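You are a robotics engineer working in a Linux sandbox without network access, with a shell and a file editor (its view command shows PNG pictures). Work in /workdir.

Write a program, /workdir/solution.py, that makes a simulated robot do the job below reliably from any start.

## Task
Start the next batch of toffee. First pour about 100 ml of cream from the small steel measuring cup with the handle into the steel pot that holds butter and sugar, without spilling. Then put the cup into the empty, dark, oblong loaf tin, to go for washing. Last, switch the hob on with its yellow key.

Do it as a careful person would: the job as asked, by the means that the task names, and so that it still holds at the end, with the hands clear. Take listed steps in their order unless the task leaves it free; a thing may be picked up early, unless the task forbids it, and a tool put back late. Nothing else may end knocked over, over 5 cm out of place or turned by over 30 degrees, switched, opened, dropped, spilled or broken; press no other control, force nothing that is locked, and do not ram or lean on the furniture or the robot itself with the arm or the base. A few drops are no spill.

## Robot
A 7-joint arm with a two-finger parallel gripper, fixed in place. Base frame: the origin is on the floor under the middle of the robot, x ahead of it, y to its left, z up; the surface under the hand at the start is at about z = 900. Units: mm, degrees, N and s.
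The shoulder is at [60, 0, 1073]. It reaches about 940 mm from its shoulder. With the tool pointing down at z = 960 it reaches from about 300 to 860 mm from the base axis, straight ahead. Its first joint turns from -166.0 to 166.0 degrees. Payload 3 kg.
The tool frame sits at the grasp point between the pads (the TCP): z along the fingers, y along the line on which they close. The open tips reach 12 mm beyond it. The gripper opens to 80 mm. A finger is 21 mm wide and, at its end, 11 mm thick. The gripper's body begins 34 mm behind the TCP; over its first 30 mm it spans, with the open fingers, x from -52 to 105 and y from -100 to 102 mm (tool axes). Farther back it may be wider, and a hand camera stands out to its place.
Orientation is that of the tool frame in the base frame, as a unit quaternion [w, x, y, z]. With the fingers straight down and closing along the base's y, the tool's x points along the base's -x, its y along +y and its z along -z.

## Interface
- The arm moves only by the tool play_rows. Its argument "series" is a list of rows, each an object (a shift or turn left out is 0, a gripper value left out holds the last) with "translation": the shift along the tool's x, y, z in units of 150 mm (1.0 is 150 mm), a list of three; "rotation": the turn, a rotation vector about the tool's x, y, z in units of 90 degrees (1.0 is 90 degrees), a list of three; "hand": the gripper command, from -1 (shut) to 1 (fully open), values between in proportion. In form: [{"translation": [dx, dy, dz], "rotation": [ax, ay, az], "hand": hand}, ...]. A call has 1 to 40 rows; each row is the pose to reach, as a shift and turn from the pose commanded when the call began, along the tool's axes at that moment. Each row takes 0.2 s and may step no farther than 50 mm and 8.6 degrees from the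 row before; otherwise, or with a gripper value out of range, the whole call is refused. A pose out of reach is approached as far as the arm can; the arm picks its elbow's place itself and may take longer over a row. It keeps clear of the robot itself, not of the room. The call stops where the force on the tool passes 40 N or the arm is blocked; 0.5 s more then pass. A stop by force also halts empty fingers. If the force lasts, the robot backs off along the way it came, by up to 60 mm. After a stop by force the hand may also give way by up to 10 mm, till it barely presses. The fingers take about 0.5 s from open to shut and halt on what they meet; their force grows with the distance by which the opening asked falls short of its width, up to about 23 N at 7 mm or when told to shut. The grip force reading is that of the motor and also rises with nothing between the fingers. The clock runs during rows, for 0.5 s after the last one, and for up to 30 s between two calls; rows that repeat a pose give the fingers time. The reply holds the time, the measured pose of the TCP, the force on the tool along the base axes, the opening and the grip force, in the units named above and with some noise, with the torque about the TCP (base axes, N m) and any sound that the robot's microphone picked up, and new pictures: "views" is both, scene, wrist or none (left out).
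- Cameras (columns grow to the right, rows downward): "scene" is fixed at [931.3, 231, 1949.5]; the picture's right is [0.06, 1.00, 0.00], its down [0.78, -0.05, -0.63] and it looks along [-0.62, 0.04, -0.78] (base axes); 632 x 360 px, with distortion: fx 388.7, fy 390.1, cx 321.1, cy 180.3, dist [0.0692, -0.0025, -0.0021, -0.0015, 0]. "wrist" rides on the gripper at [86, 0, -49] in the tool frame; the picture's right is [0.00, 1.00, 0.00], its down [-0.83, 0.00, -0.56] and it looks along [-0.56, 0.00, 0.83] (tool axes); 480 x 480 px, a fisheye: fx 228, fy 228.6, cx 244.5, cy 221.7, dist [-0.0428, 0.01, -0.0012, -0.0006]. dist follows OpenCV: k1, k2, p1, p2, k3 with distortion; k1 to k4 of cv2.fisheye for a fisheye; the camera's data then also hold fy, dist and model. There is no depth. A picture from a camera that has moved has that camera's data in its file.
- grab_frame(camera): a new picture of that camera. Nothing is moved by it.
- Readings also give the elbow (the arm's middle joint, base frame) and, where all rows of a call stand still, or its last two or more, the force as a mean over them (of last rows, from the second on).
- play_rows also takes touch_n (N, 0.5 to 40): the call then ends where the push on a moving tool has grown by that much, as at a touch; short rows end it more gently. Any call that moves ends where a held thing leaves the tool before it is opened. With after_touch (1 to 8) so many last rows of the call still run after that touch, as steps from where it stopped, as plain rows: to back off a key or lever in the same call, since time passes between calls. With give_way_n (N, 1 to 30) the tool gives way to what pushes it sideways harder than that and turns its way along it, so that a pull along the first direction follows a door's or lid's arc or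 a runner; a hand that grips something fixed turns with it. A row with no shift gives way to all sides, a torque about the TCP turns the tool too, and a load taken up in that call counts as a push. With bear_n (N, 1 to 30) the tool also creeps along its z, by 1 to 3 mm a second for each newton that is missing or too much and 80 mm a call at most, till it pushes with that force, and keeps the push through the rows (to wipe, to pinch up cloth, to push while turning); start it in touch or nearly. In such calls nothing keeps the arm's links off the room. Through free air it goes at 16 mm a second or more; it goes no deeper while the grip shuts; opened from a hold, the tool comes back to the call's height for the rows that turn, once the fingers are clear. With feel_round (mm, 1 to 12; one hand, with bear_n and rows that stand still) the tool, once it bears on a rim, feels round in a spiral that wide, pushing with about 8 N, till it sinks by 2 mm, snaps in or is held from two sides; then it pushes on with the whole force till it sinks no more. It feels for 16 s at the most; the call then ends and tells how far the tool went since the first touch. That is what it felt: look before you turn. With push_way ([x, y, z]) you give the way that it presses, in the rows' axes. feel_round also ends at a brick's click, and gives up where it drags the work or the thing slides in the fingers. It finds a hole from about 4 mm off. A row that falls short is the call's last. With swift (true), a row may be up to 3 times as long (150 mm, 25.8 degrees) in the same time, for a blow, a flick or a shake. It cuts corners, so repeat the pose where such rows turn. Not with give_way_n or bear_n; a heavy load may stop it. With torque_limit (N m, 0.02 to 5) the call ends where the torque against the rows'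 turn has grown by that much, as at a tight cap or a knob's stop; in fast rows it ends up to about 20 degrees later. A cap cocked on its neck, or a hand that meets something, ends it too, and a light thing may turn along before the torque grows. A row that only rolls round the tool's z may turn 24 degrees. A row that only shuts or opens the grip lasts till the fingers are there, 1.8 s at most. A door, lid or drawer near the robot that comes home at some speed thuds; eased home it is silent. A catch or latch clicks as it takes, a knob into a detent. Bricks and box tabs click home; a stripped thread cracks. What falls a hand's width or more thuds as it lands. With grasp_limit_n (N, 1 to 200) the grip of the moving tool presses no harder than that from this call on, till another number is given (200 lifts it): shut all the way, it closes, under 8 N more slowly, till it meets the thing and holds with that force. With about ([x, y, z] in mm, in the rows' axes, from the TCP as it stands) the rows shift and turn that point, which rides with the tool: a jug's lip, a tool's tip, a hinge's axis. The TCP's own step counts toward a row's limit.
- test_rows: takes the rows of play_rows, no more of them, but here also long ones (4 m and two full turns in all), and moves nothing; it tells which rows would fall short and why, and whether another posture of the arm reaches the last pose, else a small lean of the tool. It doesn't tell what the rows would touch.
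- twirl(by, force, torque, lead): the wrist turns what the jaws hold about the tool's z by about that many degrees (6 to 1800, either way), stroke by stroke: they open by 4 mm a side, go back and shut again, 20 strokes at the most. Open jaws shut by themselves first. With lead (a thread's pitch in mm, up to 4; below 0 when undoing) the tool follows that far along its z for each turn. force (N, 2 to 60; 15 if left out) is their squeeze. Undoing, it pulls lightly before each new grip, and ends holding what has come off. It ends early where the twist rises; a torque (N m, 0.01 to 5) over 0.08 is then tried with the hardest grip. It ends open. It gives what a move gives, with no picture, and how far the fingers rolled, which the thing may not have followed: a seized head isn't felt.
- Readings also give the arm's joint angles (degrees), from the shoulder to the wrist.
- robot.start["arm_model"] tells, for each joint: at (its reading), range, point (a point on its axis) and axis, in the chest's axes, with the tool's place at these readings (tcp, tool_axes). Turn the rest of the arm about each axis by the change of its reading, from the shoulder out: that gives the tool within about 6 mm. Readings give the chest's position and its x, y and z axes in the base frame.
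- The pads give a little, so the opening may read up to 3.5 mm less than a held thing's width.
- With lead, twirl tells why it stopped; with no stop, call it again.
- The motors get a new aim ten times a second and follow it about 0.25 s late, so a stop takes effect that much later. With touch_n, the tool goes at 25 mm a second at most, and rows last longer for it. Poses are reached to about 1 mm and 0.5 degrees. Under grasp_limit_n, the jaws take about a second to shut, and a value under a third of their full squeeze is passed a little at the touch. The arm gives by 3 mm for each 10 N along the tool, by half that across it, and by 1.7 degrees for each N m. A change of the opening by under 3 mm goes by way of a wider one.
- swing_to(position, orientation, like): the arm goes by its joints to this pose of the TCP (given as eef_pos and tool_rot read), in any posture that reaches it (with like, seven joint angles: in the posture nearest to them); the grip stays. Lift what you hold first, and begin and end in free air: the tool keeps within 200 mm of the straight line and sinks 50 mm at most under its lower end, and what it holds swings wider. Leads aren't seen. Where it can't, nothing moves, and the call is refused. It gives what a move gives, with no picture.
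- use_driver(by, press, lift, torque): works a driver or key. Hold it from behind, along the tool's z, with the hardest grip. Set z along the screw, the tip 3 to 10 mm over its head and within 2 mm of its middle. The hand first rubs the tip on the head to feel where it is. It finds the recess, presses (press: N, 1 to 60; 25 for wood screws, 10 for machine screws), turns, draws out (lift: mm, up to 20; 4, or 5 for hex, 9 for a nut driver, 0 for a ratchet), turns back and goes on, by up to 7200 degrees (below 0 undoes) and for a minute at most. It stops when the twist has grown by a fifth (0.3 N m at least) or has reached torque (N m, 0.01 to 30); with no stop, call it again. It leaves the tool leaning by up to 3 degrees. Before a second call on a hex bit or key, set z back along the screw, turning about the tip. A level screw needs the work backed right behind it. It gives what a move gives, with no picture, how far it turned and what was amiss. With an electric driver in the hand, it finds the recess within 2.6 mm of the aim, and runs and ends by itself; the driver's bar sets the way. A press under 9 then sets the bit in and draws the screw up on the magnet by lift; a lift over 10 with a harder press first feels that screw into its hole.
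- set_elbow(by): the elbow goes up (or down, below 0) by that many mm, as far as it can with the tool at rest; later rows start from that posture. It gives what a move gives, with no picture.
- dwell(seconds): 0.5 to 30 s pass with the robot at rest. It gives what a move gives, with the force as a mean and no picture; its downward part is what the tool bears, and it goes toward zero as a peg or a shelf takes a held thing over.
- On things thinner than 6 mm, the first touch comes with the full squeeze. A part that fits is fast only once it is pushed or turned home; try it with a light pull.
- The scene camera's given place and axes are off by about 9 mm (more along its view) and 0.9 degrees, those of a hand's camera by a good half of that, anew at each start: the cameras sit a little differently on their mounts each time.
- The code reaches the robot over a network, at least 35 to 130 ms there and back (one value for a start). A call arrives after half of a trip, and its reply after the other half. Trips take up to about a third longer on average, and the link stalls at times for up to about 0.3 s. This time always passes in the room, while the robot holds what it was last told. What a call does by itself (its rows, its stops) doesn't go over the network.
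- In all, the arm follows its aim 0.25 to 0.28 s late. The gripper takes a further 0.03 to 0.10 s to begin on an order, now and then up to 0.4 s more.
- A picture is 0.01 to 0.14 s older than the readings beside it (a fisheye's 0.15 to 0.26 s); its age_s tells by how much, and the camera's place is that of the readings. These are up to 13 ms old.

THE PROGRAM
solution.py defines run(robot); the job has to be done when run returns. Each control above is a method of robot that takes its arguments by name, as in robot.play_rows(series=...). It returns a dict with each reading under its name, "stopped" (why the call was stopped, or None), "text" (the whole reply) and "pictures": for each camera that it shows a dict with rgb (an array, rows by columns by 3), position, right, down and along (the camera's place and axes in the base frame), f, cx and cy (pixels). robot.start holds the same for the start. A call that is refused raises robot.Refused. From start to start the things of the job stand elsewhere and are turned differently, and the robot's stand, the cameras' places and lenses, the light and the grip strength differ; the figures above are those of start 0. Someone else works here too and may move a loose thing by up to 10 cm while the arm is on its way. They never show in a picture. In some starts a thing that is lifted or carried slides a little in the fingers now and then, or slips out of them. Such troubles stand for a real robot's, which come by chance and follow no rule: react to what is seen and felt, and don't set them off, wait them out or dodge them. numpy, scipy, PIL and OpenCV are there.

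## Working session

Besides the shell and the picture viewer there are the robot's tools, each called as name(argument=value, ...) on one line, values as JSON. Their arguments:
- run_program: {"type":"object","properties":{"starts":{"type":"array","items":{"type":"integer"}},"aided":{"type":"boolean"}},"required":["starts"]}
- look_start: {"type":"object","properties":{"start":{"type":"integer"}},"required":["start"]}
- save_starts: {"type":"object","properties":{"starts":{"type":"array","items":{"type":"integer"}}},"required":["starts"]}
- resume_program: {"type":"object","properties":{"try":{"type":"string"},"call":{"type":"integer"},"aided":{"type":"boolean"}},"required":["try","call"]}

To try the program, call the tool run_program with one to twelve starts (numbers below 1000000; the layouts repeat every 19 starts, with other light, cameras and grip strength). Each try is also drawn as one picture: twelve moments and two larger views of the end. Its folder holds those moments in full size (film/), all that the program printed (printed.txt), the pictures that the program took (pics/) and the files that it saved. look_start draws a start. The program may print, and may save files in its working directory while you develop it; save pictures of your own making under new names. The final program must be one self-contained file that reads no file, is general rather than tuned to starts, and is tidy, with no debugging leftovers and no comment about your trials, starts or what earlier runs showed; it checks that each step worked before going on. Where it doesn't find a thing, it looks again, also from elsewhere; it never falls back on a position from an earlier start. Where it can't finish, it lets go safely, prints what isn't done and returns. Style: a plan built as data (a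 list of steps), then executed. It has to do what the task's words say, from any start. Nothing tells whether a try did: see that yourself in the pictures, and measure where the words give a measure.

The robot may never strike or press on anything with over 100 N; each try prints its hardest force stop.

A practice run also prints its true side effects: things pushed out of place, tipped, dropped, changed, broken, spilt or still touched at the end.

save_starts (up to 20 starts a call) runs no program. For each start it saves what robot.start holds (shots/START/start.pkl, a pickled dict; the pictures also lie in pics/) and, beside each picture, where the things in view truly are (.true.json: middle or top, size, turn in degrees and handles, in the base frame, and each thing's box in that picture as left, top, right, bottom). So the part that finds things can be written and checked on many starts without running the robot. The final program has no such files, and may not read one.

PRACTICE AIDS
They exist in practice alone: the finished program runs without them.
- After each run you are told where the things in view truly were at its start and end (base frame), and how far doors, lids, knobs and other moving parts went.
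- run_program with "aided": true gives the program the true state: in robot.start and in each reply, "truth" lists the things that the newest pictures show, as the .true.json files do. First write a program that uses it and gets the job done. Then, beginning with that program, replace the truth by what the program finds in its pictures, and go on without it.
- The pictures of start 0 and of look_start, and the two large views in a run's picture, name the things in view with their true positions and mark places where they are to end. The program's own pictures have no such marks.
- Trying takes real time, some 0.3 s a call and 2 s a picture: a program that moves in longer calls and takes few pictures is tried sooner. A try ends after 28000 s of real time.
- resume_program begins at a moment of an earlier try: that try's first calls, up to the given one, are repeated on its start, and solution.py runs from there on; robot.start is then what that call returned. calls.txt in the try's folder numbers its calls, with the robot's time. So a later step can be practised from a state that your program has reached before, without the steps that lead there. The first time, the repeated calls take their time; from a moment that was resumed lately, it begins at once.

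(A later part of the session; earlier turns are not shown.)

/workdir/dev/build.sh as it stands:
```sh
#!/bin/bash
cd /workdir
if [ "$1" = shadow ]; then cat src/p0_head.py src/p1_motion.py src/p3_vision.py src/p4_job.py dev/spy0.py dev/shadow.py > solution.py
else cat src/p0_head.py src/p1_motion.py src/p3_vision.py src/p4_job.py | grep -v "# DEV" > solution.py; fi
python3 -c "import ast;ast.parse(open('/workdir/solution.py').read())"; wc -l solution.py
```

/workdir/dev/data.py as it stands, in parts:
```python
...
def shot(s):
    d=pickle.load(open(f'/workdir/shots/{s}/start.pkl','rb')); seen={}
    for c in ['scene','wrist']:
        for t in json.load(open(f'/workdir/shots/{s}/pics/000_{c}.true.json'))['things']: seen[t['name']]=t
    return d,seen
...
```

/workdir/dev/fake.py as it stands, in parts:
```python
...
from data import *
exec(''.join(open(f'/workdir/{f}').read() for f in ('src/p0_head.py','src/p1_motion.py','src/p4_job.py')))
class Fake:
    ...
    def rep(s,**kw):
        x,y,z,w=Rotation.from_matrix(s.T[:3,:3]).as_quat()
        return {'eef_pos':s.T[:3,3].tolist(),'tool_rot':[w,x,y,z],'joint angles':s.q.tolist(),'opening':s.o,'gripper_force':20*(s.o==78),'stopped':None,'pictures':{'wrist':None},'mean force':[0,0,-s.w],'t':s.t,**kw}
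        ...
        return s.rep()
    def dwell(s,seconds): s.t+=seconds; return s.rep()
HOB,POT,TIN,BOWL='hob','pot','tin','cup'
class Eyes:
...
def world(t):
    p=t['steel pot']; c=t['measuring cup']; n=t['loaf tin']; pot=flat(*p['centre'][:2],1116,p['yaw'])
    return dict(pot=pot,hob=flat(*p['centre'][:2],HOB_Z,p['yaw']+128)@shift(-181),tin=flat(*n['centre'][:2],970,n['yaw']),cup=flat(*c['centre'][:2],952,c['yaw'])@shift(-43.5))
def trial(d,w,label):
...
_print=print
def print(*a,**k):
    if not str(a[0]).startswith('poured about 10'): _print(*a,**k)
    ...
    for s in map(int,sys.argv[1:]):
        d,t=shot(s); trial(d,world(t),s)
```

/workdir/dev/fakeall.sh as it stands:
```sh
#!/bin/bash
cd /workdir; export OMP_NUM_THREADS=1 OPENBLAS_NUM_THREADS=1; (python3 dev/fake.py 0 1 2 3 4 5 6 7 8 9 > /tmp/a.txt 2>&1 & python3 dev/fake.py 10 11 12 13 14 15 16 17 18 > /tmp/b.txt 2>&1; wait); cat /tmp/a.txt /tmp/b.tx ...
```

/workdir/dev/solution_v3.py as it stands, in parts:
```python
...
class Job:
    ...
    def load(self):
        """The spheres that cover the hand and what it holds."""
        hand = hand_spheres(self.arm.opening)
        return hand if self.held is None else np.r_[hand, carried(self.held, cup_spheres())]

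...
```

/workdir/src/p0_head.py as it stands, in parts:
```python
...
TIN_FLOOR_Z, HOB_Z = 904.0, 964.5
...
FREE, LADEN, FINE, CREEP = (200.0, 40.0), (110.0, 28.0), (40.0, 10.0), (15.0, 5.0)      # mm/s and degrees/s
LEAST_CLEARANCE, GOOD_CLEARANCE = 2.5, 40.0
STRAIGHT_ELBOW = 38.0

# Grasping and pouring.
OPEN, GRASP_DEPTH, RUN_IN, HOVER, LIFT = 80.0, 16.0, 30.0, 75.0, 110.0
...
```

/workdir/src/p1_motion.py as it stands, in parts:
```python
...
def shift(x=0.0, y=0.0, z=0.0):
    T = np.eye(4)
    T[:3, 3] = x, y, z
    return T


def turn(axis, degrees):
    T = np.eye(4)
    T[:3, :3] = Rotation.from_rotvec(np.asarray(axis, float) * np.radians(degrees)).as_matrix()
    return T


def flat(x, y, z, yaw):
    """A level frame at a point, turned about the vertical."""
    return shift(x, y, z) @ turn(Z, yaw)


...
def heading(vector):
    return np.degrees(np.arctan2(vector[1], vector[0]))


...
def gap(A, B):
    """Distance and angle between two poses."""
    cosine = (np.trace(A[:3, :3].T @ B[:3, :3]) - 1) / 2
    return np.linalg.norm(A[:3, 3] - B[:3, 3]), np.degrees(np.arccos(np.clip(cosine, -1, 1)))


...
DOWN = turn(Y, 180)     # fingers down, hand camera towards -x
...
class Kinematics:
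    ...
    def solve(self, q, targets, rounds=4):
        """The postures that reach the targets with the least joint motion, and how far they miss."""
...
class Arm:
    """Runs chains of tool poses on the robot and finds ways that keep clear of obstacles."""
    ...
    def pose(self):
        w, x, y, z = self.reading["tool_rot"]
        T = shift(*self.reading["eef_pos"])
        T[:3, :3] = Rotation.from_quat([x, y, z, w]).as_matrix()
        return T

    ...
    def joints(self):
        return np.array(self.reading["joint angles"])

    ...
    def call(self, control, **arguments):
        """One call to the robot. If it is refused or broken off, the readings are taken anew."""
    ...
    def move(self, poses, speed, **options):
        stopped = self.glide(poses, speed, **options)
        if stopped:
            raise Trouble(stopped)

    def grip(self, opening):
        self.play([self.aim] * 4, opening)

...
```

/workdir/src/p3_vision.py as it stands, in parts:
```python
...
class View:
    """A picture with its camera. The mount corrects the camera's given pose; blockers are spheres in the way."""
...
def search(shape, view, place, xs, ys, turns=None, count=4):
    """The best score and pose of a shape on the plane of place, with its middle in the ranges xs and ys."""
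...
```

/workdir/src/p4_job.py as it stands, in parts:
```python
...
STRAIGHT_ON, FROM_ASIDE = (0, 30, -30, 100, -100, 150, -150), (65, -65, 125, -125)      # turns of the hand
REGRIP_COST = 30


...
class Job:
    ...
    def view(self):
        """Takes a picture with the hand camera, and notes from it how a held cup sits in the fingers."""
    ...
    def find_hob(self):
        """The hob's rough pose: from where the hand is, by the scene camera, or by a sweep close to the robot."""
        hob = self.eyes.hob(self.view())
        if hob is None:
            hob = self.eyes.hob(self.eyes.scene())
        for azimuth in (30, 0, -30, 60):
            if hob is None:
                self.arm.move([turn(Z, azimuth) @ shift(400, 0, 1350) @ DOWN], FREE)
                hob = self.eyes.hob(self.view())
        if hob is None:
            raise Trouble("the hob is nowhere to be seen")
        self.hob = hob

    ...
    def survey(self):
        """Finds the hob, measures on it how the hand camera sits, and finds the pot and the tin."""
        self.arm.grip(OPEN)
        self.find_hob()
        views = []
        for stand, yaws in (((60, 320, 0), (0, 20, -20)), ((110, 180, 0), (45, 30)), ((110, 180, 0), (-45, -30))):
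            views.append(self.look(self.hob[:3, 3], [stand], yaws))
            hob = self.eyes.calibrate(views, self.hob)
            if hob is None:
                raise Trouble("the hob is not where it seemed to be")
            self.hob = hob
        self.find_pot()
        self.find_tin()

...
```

run_program(starts=[58], aided=true)

```text
start 58: the program ran to its end; ended at 6 s after 2 calls; force stops 0; side effects: none; picture: runs/028_start58/film.png
truly, at the start (base frame, mm): measuring cup middle [302.0, 477.0, 926.0], turned 43.0 degrees; steel pot middle [691.0, 396.0, 1040.0], turned -83.0 degrees; loaf tin middle [269.0, 838.0, 935.0], turned -68.0 degrees
truly, at the end (base frame, mm): measuring cup middle [302.0, 477.0, 926.0], turned 43.0 degrees; steel pot middle [691.0, 396.0, 1040.0], turned -83.0 degrees; loaf tin middle [269.0, 838.0, 935.0], turned -68.0 degrees; hob power key middle [636.0, 194.0, 964.0], slid to -0.0 (shut 0.0, open 2.0)
truly, parts that move: hob power key slides from 0 (shut) to 2 (open) mm: -0 at the start, -0 to -0 on the way, -0 at the end
[-164.  -99. -164.    6. -164.  -33. -209.] [164.  99. 164. 174. 164. 179. 119.] [ 6.010e+01 -1.000e-01  1.073e+03]
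start 0.0 [-35.0, 334.0, 1376.0] [0.0, 0.0, 1.0, 0.0] j [-88.4, -82.1, -1.1, 82.8, -60.4, 178.7, -148.9] e [52.4, 303.1, 1196.4] None
96 refused it found no way there; nothing moved
swing 70 5.8 [197.0, 376.0, 1400.0] [0.001, -0.574, 0.819, 0.001] j [64.7, -18.4, 3.8, 88.5, 1.2, 109.7, -1.3] e [45.2, -14.1, 1397.2] None
t: 5.8
eef_pos: [197.1, 376.2, 1400.0]
tool_rot: [0.001, -0.574, 0.819, 0.001]
ft_force: [0.4, -0.2, 0.9]
wrist_torque: [0.01, -0.02, 0.02]
opening: 79.8
gripper_force: 0.0
joint angles: [64.7, -18.4, 3.8, 88.5, 1.2, 109.7, -1.3]
elbow: [45.2, -14.1, 1397.2]
chest position: [0.1, -0.1, 1073.0]
chest
```

save_starts(starts=[220,221,222,223,224,225,226,227,228,229,230,231,232,233,234,235,236,237,238,239])

```text
shots/220: start.pkl, pics/000_scene.true.json, pics/000_wrist.true.json
shots/221: start.pkl, pics/000_scene.true.json, pics/000_wrist.true.json
shots/222: start.pkl, pics/000_scene.true.json, pics/000_wrist.true.json
shots/223: start.pkl, pics/000_scene.true.json, pics/000_wrist.true.json
shots/224: start.pkl, pics/000_scene.true.json, pics/000_wrist.true.json
shots/225: start.pkl, pics/000_scene.true.json, pics/000_wrist.true.json
shots/226: start.pkl, pics/000_scene.true.json, pics/000_wrist.true.json
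shots/227: start.pkl, pics/000_scene.true.json, pics/000_wrist.true.json
shots/228: start.pkl, pics/000_scene.true.json, pics/000_wrist.true.json
shots/229: start.pkl, pics/000_scene.true.json, pics/000_wrist.true.json
shots/230: start.pkl, pics/000_scene.true.json, pics/000_wrist.true.json
shots/231: start.pkl, pics/000_scene.true.json, pics/000_wrist.true.json
shots/232: start.pkl, pics/000_scene.true.json, pics/000_wrist.true.json
shots/233: start.pkl, pics/000_scene.true.json, pics/000_wrist.true.json
shots/234: start.pkl, pics/000_scene.true.json, pics/000_wrist.true.json
shots/235: start.pkl, pics/000_scene.true.json, pics/000_wrist.true.json
shots/236: start.pkl, pics/000_scene.true.json, pics/000_wrist.true.json
shots/237: start.pkl, pics/000_scene.true.json, pics/000_wrist.true.json
shots/238: start.pkl, pics/000_scene.true.json, pics/000_wrist.true.json
shots/239: start.pkl, pics/000_scene.true.json, pics/000_wrist.true.json
```

save_starts(starts=[240,241,242,243,244,245,246,247,248,249,250,251,252,253,254,255,256,257,258,259])

```text
shots/240: start.pkl, pics/000_scene.true.json, pics/000_wrist.true.json
shots/241: start.pkl, pics/000_scene.true.json, pics/000_wrist.true.json
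shots/242: start.pkl, pics/000_scene.true.json, pics/000_wrist.true.json
shots/243: start.pkl, pics/000_scene.true.json, pics/000_wrist.true.json
shots/244: start.pkl, pics/000_scene.true.json, pics/000_wrist.true.json
shots/245: start.pkl, pics/000_scene.true.json, pics/000_wrist.true.json
shots/246: start.pkl, pics/000_scene.true.json, pics/000_wrist.true.json
shots/247: start.pkl, pics/000_scene.true.json, pics/000_wrist.true.json
shots/248: start.pkl, pics/000_scene.true.json, pics/000_wrist.true.json
shots/249: start.pkl, pics/000_scene.true.json, pics/000_wrist.true.json
shots/250: start.pkl, pics/000_scene.true.json, pics/000_wrist.true.json
shots/251: start.pkl, pics/000_scene.true.json, pics/000_wrist.true.json
shots/252: start.pkl, pics/000_scene.true.json, pics/000_wrist.true.json
shots/253: start.pkl, pics/000_scene.true.json, pics/000_wrist.true.json
shots/254: start.pkl, pics/000_scene.true.json, pics/000_wrist.true.json
shots/255: start.pkl, pics/000_scene.true.json, pics/000_wrist.true.json
shots/256: start.pkl, pics/000_scene.true.json, pics/000_wrist.true.json
shots/257: start.pkl, pics/000_scene.true.json, pics/000_wrist.true.json
shots/258: start.pkl, pics/000_scene.true.json, pics/000_wrist.true.json
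shots/259: start.pkl, pics/000_scene.true.json, pics/000_wrist.true.json
```

save_starts(starts=[260,261,262,263,264,265,266,267,268,269,270,271,272,273,274,275,276,277,278,279])

```text
shots/260: start.pkl, pics/000_scene.true.json, pics/000_wrist.true.json
shots/261: start.pkl, pics/000_scene.true.json, pics/000_wrist.true.json
shots/262: start.pkl, pics/000_scene.true.json, pics/000_wrist.true.json
shots/263: start.pkl, pics/000_scene.true.json, pics/000_wrist.true.json
shots/264: start.pkl, pics/000_scene.true.json, pics/000_wrist.true.json
shots/265: start.pkl, pics/000_scene.true.json, pics/000_wrist.true.json
shots/266: start.pkl, pics/000_scene.true.json, pics/000_wrist.true.json
shots/267: start.pkl, pics/000_scene.true.json, pics/000_wrist.true.json
shots/268: start.pkl, pics/000_scene.true.json, pics/000_wrist.true.json
shots/269: start.pkl, pics/000_scene.true.json, pics/000_wrist.true.json
shots/270: start.pkl, pics/000_scene.true.json, pics/000_wrist.true.json
shots/271: start.pkl, pics/000_scene.true.json, pics/000_wrist.true.json
shots/272: start.pkl, pics/000_scene.true.json, pics/000_wrist.true.json
shots/273: start.pkl, pics/000_scene.true.json, pics/000_wrist.true.json
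shots/274: start.pkl, pics/000_scene.true.json, pics/000_wrist.true.json
shots/275: start.pkl, pics/000_scene.true.json, pics/000_wrist.true.json
shots/276: start.pkl, pics/000_scene.true.json, pics/000_wrist.true.json
shots/277: start.pkl, pics/000_scene.true.json, pics/000_wrist.true.json
shots/278: start.pkl, pics/000_scene.true.json, pics/000_wrist.true.json
shots/279: start.pkl, pics/000_scene.true.json, pics/000_wrist.true.json
```

save_starts(starts=[280,281,282,283,284,285,286,287,288,289,290,291,292,293,294,295,296,297,298,299])

```text
shots/280: start.pkl, pics/000_scene.true.json, pics/000_wrist.true.json
shots/281: start.pkl, pics/000_scene.true.json, pics/000_wrist.true.json
shots/282: start.pkl, pics/000_scene.true.json, pics/000_wrist.true.json
shots/283: start.pkl, pics/000_scene.true.json, pics/000_wrist.true.json
shots/284: start.pkl, pics/000_scene.true.json, pics/000_wrist.true.json
shots/285: start.pkl, pics/000_scene.true.json, pics/000_wrist.true.json
shots/286: start.pkl, pics/000_scene.true.json, pics/000_wrist.true.json
shots/287: start.pkl, pics/000_scene.true.json, pics/000_wrist.true.json
shots/288: start.pkl, pics/000_scene.true.json, pics/000_wrist.true.json
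shots/289: start.pkl, pics/000_scene.true.json, pics/000_wrist.true.json
shots/290: start.pkl, pics/000_scene.true.json, pics/000_wrist.true.json
shots/291: start.pkl, pics/000_scene.true.json, pics/000_wrist.true.json
shots/292: start.pkl, pics/000_scene.true.json, pics/000_wrist.true.json
shots/293: start.pkl, pics/000_scene.true.json, pics/000_wrist.true.json
shots/294: start.pkl, pics/000_scene.true.json, pics/000_wrist.true.json
shots/295: start.pkl, pics/000_scene.true.json, pics/000_wrist.true.json
shots/296: start.pkl, pics/000_scene.true.json, pics/000_wrist.true.json
shots/297: start.pkl, pics/000_scene.true.json, pics/000_wrist.true.json
shots/298: start.pkl, pics/000_scene.true.json, pics/000_wrist.true.json
shots/299: start.pkl, pics/000_scene.true.json, pics/000_wrist.true.json
```

```bash
cd /workdir && cp dev/solution_v3.py solution.py; python3 - <<'EOF'
import pickle,glob,numpy as np
rows=[]
for f in glob.glob('/workdir/shots/*/start.pkl'):
    s=int(f.split('/')[-2]); d=pickle.load(open(f,'rb')); rows.append((s,d['eef_pos'],d['joint angles'],d['elbow']))
rows.sort(); J=np.array([r[2] for r in rows]); P=np.array([r[1] for r in rows])
print(len(rows),'pos range',P.min(0),P.max(0))
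for s,p,j,e in rows:
    az=np.degrees(np.arctan2(p[1],p[0]-60))
    if abs(j[2])>22 or abs(j[4])>10 or not -40<j[1]<5 or abs(j[6])>95 or az>92 or az<-40: print(s,s%19,np.round(p).astype(int).tolist(),round(az),np.round(j).astype(int).tolist(),np.round(e).astype(int).tolist())
EOF
cat dev/data.py | head -30; ls dev
```

```text
119 pos range [ -90.8 -360.7 1323.8] [ 522.4  557.4 1453.9]
2 2 [-4, 485, 1324] 98 [93, -9, 4, 91, 1, 98, 97] [49, 28, 1397]
5 5 [18, 410, 1430] 96 [138, -16, -31, 77, -9, 116, 104] [100, 19, 1398]
58 1 [-35, 334, 1376] 106 [-88, -82, -1, 83, -60, 179, -149] [52, 303, 1196]
201 11 [48, 469, 1381] 91 [55, -10, 31, 81, 5, 107, 87] [35, 36, 1400]
206 16 [-3, 511, 1324] 97 [54, -6, 40, 86, 4, 98, 94] [34, 57, 1395]
235 7 [14, 336, 1451] 98 [106, -22, -5, 82, -2, 120, 100] [78, -40, 1396]
255 8 [-11, 485, 1350] 98 [145, -10, -41, 85, -6, 102, 103] [82, 54, 1396]
259 12 [276, -361, 1394] -59 [-55, -16, -3, 87, -1, 109, -58] [54, 3, 1400]
268 2 [71, 328, 1422] 88 [109, -28, -12, 92, -6, 116, 96] [104, -70, 1390]
271 5 [-5, 509, 1324] 97 [66, -5, 29, 86, 3, 98, 95] [42, 54, 1395]
272 6 [-91, 552, 1324] 105 [83, 8, 25, 71, -4, 101, 108] [37, 124, 1375]
277 11 [2, 503, 1359] 97 [94, -3, 2, 79, 0, 104, 96] [52, 64, 1394]
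278 12 [305, -251, 1418] -46 [-9, -28, -22, 90, -11, 115, -33] [-23, -19, 1386]
283 17 [-76, 554, 1324] 104 [104, 7, 0, 72, 0, 101, 104] [30, 116, 1376]
289 4 [32, 455, 1418] 93 [121, -7, -24, 73, -3, 114, 96] [70, 50, 1396]
291 6 [-51, 557, 1324] 101 [106, 7, -6, 72, 1, 101, 101] [32, 116, 1374]
import pickle,json,numpy as np
def shot(s):
    d=pickle.load(open(f'/workdir/shots/{s}/start.pkl','rb')); seen={}
    for c in ['scene','wrist']:
        for t in json.load(open(f'/workdir/shots/{s}/pics/000_{c}.true.json'))['things']: seen[t['name']]=t
    return d,seen
def bench(seen):
    pot=seen['steel pot']; a=np.radians(pot['yaw']+128)
    Q=np.array([[np.cos(a),-np.sin(a),0],[np.sin(a),np.cos(a),0],[0,0,1]]); o=np.array(pot['centre'][:2]+[0])
    return Q,o
aid1.py
base.py
breaks.py
build.sh
cal0.npy
cam.py
data.py
e1.py
e2.py
e3.py
e4.py
e5.py
fake.py
fakeall.sh
heldset.py
inject.py
mix.py
mk.sh
mont.py
postures.py
shadow.py
showlog.py
solution_v1.py
solution_v2.py
solution_v3.py
spy.py
spy0.py
stub.py
t1.py
t10.py
t11.py
t12.py
t2.py
t20.py
t21.py
t22.py
t3.py
t4.py
t5.py
t6.py
t7.py
t8.py
t9.py
vt.py
```

```bash
cd /workdir && python3 - <<'EOF'
def edit(p, pairs):
    s=open(p).read()
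    for a,b in pairs:
        assert s.count(a)==1,a
        s=s.replace(a,b)
    open(p,'w').write(s)
edit('src/p0_head.py', [("STRAIGHT_ELBOW = 38.0\n", """STRAIGHT_ELBOW = 38.0
USUAL_POSTURE, POSTURE_PLAY = (0, -18, 0, 88, 0, 110, 0), (150, 35, 25, 40, 30, 35, 115)     # joint angles, elbow up
""")])
edit('src/p1_motion.py', [
('''    def grip(self, opening):
''','''    def unfold(self, poses):
        """Unless the arm is in its usual posture, swings it into that, at the nearest of the poses that it can."""
        for T in sorted(poses, key=lambda T: gap(self.pose, T)[0]):
            if (abs(self.joints - USUAL_POSTURE) > POSTURE_PLAY).any():
                x, y, z, w = Rotation.from_matrix(T[:3, :3]).as_quat().tolist()
                with contextlib.suppress(BrokenOff):
                    self.call(self.robot.swing_to, position=T[:3, 3].tolist(), orientation=[w, x, y, z],
                              like=[float(heading(T[:3, 3])), *USUAL_POSTURE[1:]])
                self.aim = self.pose

    def grip(self, opening):
''')])
edit('src/p4_job.py', [
("REGRIP_COST = 30\n", """LOOKOUTS = [turn(Z, azimuth) @ shift(440, 0, 1400) @ DOWN for azimuth in (30, 0, -30, 60)]    # close to the robot
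REGRIP_COST = 30
"""),
('''        for azimuth in (30, 0, -30, 60):
            if hob is None:
                self.arm.move([turn(Z, azimuth) @ shift(400, 0, 1350) @ DOWN], FREE)
''','''        for lookout in LOOKOUTS:
            if hob is None:
                self.arm.move([lookout], FREE)
'''),
('''        self.arm.grip(OPEN)
        self.find_hob()
''','''        self.arm.grip(OPEN)
        if self.hob is None:
            self.arm.unfold(LOOKOUTS)
        self.find_hob()
'''),
])
edit('dev/fake.py', [("    def dwell(s,seconds)", """    def swing_to(s,position,orientation,like):
        T=shift(*position); T[:3,:3]=Rotation.from_quat(np.roll(orientation,-1)).as_matrix(); q,m=s.k.solve(np.array([like],float),T[None],12); s.q=q[0]; s.T=T; print('   swing',s.q.round()); return s.rep()
    def dwell(s,seconds)""")])
EOF
dev/build.sh; awk 'length>120' solution.py
cat > dev/t30.py <<'EOF'
import sys,glob; sys.path.insert(0,'/workdir/dev')
from data import *
exec(''.join(open(f'/workdir/{f}').read() for f in ('src/p0_head.py','src/p1_motion.py','src/p3_vision.py')))
for s in sorted(int(f.split('/')[-2]) for f in glob.glob('/workdir/shots/*/start.pkl'))[int(sys.argv[1])::2]:
    d,t=shot(s)
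    if 'steel pot' not in t: print(s,'no truth'); continue
    p=t['steel pot']; W=flat(*p['centre'][:2],HOB_Z,p['yaw']+128)@shift(-181)
    e=Eyes(None); arm=Arm.__new__(Arm); arm.reading=d; out=[]
    for v in (e.view(d['pictures']['wrist'],arm.pose,80),View(d['pictures']['scene'],np.zeros(6),[])):
        sc,T=search(HOB,v,shift(z=HOB_Z),(100,900),(-700,700)); out.append((round(float(sc),2),*[round(float(x)) for x in gap(T,W)]))
    print(s,*out[0],*out[1],flush=True)
EOF
export OMP_NUM_THREADS=1 OPENBLAS_NUM_THREADS=1; (python3 dev/t30.py 0 > /tmp/h0.txt 2>&1 & python3 dev/t30.py 1 > /tmp/h1.txt 2>&1; wait); cat /tmp/h0.txt /tmp/h1.txt | python3 -c "
import sys,numpy as np
R=[l.split() for l in sys.stdin]; print([r for r in R if len(r)!=7]); A=np.array([r for r in R if len(r)==7],float)
for n,c in (('wrist',1),('scene',4)):
    ok=A[:,c+1]<60; f=A[:,c]>=2.1
    print(n,'found',(f&ok).sum(),'false',(f&~ok).sum(),'missed',(~f).sum(),'max false score',A[~ok,c].max() if (~ok).any() else None,'max err',A[f&ok,c+1:c+3].max(0))
print('both missed',A[(A[:,1]<2.1)&(A[:,4]<2.1)])"
```

```text
1236 solution.py
[]
wrist found 110 false 0 missed 9 max false score 1.21 max err [21.  1.]
scene found 113 false 1 missed 5 max false score 2.23 max err [54.  2.]
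both missed [[291.     1.14 379.     1.     2.01  17.     0.  ]]
```

```bash
cd /workdir && cat /tmp/h0.txt /tmp/h1.txt | awk '$6>=60 && $5>=2.1'; export OMP_NUM_THREADS=1 OPENBLAS_NUM_THREADS=1; sed -i 's/d,t=shot(s); trial(d,world(t),s)/d,t=shot(s); trial(d,world({**shot(s%19)[1],**t}),s)/' dev/fake.py; (timeout 560 python3 dev/fake.py 58 $(seq 201 2 299) > /tmp/a.txt 2>&1 & timeout 560 python3 dev/fake.py $(seq 202 2 298) > /tmp/b.txt 2>&1; wait); cat /tmp/a.txt /tmp/b.txt | grep -c "^[0-9]"; cat /tmp/a.txt /tmp/b.txt | grep -A1 -E "TROUBLE|MISS|swing|Error" | cut -c1-200; echo; cat /tmp/a.txt /tmp/b.txt | grep -E "lean.*lean" | cut -c1-220
```

```text
212 2.5 8 0 2.23 67 0
100
   swing [ 62. -16.   4.  86.   1. 110.   6.]
58 | 160/160 86/86 67/68 66/152 153/165 | 120/203 9/24[a-50,p0] | 20/20(120, 30) | 20/7 lean10,drop0 56/78 | 76/104 21/21 27/104 t226 path1605 cpu5
   swing [ 62. -16.   4.  86.   1. 110.   6.]
201 | 160/160 84/84 69/71 67/153 154/158 | 85/85 9/9[a-155,p0] | 8/17(270, 30) | 20/7 lean0,drop14 64/158 | 102/105 23/23 27/105 t223 path1539 cpu6
--
   swing [ 62. -16.   4.  86.   1. 110.   6.]
255 | 159/159 87/87 63/65 64/145 148/167 | 77/77 8/18[a-129,p13] | 20/18(120, 30) | 19/6 lean20,drop0 60/158 | 101/103 23/23 27/103 t229 path1804 cpu7
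--
   swing [ 62. -16.   4.  86.   1. 110.   6.]
271 | 159/159 86/86 66/67 65/152 152/162 | 120/157 9/5[a-50,p0] | 20/20(120, 30) | 20/8 lean15,drop7 62/136 | 96/104 23/23 27/104 t227 path1543 cpu6
--
277 | 160/160 84/84 69/71 67/153 154/158 | 85/85 5/14[a26,p13] | 20/20(330, 30) | 20/8 lean5,drop14 64/134 | 85/85 21/21 TROUBLE switch_on the hob is nowhere to be seen t222 path1425 cpu8
279 | 159/159 87/87 63/65 64/145 148/167 | 86/86 9/11[a50,p0] | 20/20(120, 30) | 20/8 lean0,drop0 51/52 | 46/103 23/23 27/103 t220 path1504 cpu9
--
   swing [ 62. -16.   4.  86.   1. 110.   6.]
206 | 160/160 84/84 69/71 67/153 154/158 | 120/168 9/24[a50,p0] | 20/20(120, 30) | 18/6 lean30,drop14 76/88 | 83/105 23/23 27/105 t229 path1613 cpu5
--
   swing [ 62. -16.   4.  86.   1. 110.   6.]
272 | 160/160 84/84 69/71 67/153 154/158 | 120/150 9/18[a25,p0] | 20/20(120, 30) | 38/7 lean0,drop14 66/159 | 105/105 23/23 27/105 t228 path1654 cpu6
```

```bash
cd /workdir && cat > dev/t31.py <<'EOF'
import sys; sys.path.insert(0,'/workdir/dev')
import fake; from fake import *
s=int(sys.argv[1]); d,t=shot(s)
mv=Arm.move
def move(self,*a,**k):
    mv(self,*a,**k); fake._print(self.pose[:3,3].round(), self.joints.round())
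Arm.move=move
trial(d,world({**shot(s%19)[1],**t}),s)
EOF
python3 dev/t31.py 277 | tail -32
```

```text
[ 441.  236. 1285.] [ 83. -26. -39. 106. -16.  94.  14.]
[ 440.  171. 1145.] [ 83. -40. -47. 132. -29.  79. -12.]
[ 382.  265. 1145.] [ 75. -30. -30. 133. -15.  74.  51.]
[ 530.  332. 1316.] [ 78.  11. -50.  72.   9. 100.  -5.]
[ 177.  644. 1275.] [ 98.  27. -29.  54.  13. 102.  -6.]
[ 348.  606. 1122.] [ 92.  25. -34.  82.  14.  78.  -8.]
[ 382.  709. 1011.] [ 84.  43. -29.  72.  29.  60. -40.]
[383. 649. 986.] [ 87.  34. -30.  91.  29.  51. -45.]
[ 383.  679. 1046.] [ 86.  36. -31.  79.  27.  60. -41.]
[ 553.  403. 1174.] [ 87.  16. -51.  91.   0.  74.  68.]
[ 553.  403. 1174.] [ 87.  16. -51.  91.   0.  74.  68.]
[ 555.  402. 1191.] [ 50.  34. -37.  61.  52. 116.  56.]
[ 558.  400. 1190.] [ 45.  37. -34.  58.  59. 121.  58.]
[ 553.  403. 1174.] [ 88.  16. -52.  91.   1.  74.  67.]
[  99.  754. 1067.] [ 101.   54.  -39.   42.   37.   96. -154.]
[  99.  754. 1067.] [ 101.   54.  -39.   42.   37.   96. -154.]
[104. 756. 986.] [ 103.   57.  -38.   51.   38.   88. -157.]
[  99.  754. 1067.] [ 101.   54.  -39.   42.   37.   96. -154.]
[ 180.  692. 1140.] [118.  43. -64.  67.  38.  91. -51.]
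[ 412.  265. 1134.] [ 146.   44. -124.  129.   35.   81.    5.]
[ 565.  194. 1040.] [ 152.   10. -124.  143.   63.    5.  -55.]
[565. 194. 988.] [ 156.   -5. -123.  137.   92.   -8.  -89.]
[ 565.  194. 1040.] [ 128.  -14.  -95.  122.  134.  -22. -139.]
277 | 160/160 84/84 69/71 67/153 154/158 | 85/85 5/14[a26,p13] | 20/20(330, 30) | 20/8 lean5,drop14 64/134 | 85/85 21/21 TROUBLE switch_on the hob is nowhere to be seen t222 path1425 cpu7
```

```bash
cd /workdir && python3 - <<'EOF'
import pickle,glob,numpy as np
for f in sorted(glob.glob('runs/0[12][0-9]_*/log.pkl')):
    if f[5:8] not in ('017','019','021','026'): continue
    L=pickle.load(open(f,'rb')); J=np.array([l['joint angles'] for l in L if 'joint angles' in l])
    print(f[5:-8],'j3',J[0,2].round(),J[:,2].min().round(),J[:,2].max().round(),'end',J[-1].round().tolist(),'j7',J[:,6].min().round(),J[:,6].max().round(),'j4min',J[:,3].min().round())
EOF
```

```text
017_start26 j3 9.0 -31.0 41.0 end [17.0, -18.0, 4.0, 128.0, 1.0, 70.0, -1.0] j7 -99.0 31.0 j4min 58.0
017_start28 j3 -13.0 -26.0 41.0 end [-34.0, -21.0, 9.0, 131.0, 3.0, 70.0, -3.0] j7 -100.0 80.0 j4min 44.0
017_start29 j3 5.0 -77.0 29.0 end [-22.0, -56.0, -11.0, 154.0, -9.0, 82.0, 10.0] j7 -44.0 120.0 j4min 79.0
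017_start31 j3 -5.0 -26.0 36.0 end [-53.0, 1.0, -4.0, 108.0, -0.0, 71.0, -34.0] j7 -98.0 99.0 j4min 50.0
017_start32 j3 1.0 -32.0 40.0 end [16.0, -18.0, 5.0, 128.0, 2.0, 69.0, -2.0] j7 -193.0 34.0 j4min 38.0
017_start33 j3 8.0 -42.0 38.0 end [22.0, -18.0, -0.0, 128.0, 0.0, 69.0, -0.0] j7 -100.0 85.0 j4min 52.0
017_start34 j3 7.0 -104.0 7.0 end [47.0, -19.0, -22.0, 128.0, -8.0, 70.0, 6.0] j7 -101.0 72.0 j4min 62.0
017_start36 j3 6.0 -29.0 36.0 end [28.0, -15.0, 4.0, 125.0, 1.0, 69.0, -1.0] j7 -138.0 42.0 j4min 46.0
017_start37 j3 7.0 -85.0 37.0 end [38.0, -30.0, -11.0, 138.0, -6.0, 71.0, 5.0] j7 -112.0 95.0 j4min 80.0
019_start39 j3 4.0 -65.0 29.0 end [28.0, -12.0, 0.0, 122.0, 0.0, 70.0, 0.0] j7 -167.0 34.0 j4min 44.0
019_start49 j3 7.0 -106.0 24.0 end [49.0, -24.0, -15.0, 133.0, -7.0, 70.0, 6.0] j7 -148.0 79.0 j4min 44.0
019_start50 j3 -13.0 -29.0 29.0 end [-38.0, -1.0, -15.0, 110.0, -1.0, 71.0, 1.0] j7 -104.0 109.0 j4min 41.0
019_start53 j3 9.0 -105.0 9.0 end [45.0, -18.0, -20.0, 128.0, -7.0, 70.0, 6.0] j7 -101.0 73.0 j4min 63.0
019_start54 j3 6.0 -103.0 6.0 end [84.0, -34.0, -44.0, 133.0, -24.0, 75.0, 20.0] j7 -171.0 65.0 j4min 44.0
019_start55 j3 -6.0 -114.0 -6.0 end [86.0, -22.0, -47.0, 124.0, -17.0, 72.0, 14.0] j7 -163.0 102.0 j4min 43.0
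021_start101 j3 10.0 -116.0 10.0 end [65.0, -27.0, -29.0, 133.0, -13.0, 72.0, 11.0] j7 -169.0 78.0 j4min 55.0
021_start106 j3 8.0 7.0 119.0 end [-20.0, -34.0, 43.0, 133.0, 24.0, 74.0, -20.0] j7 -193.0 26.0 j4min 49.0
026_start57 j3 0.0 -83.0 28.0 end [31.0, -30.0, -6.0, 139.0, -3.0, 71.0, 3.0] j7 -90.0 54.0 j4min 73.0
026_start58 j3 -1.0 -1.0 -1.0 end [-145.0, -86.0, -1.0, 88.0, -27.0, 179.0, -202.0] j7 -202.0 -149.0 j4min 83.0
026_start60 j3 -5.0 -100.0 26.0 end [-0.0, -23.0, -21.0, 131.0, -8.0, 70.0, 7.0] j7 -175.0 48.0 j4min 66.0
026_start61 j3 2.0 -99.0 43.0 end [47.0, -21.0, -18.0, 131.0, -7.0, 70.0, 6.0] j7 -172.0 31.0 j4min 42.0
026_start62 j3 3.0 -105.0 15.0 end [73.0, -28.0, -40.0, 131.0, -18.0, 72.0, 15.0] j7 -179.0 49.0 j4min 41.0
026_start63 j3 24.0 -95.0 24.0 end [57.0, -25.0, -22.0, 133.0, -10.0, 70.0, 8.0] j7 -143.0 86.0 j4min 54.0
026_start73 j3 10.0 -99.0 25.0 end [69.0, -28.0, -32.0, 133.0, -16.0, 72.0, 13.0] j7 -166.0 49.0 j4min 44.0
026_start74 j3 2.0 -37.0 8.0 end [62.0, -16.0, -26.0, 125.0, -7.0, 70.0, 6.0] j7 -93.0 106.0 j4min 40.0
```

```bash
cd /workdir && dev/build.sh && cp solution.py dev/solution_v4.py && dev/build.sh shadow
```

```text
1236 solution.py
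1305 solution.py
```

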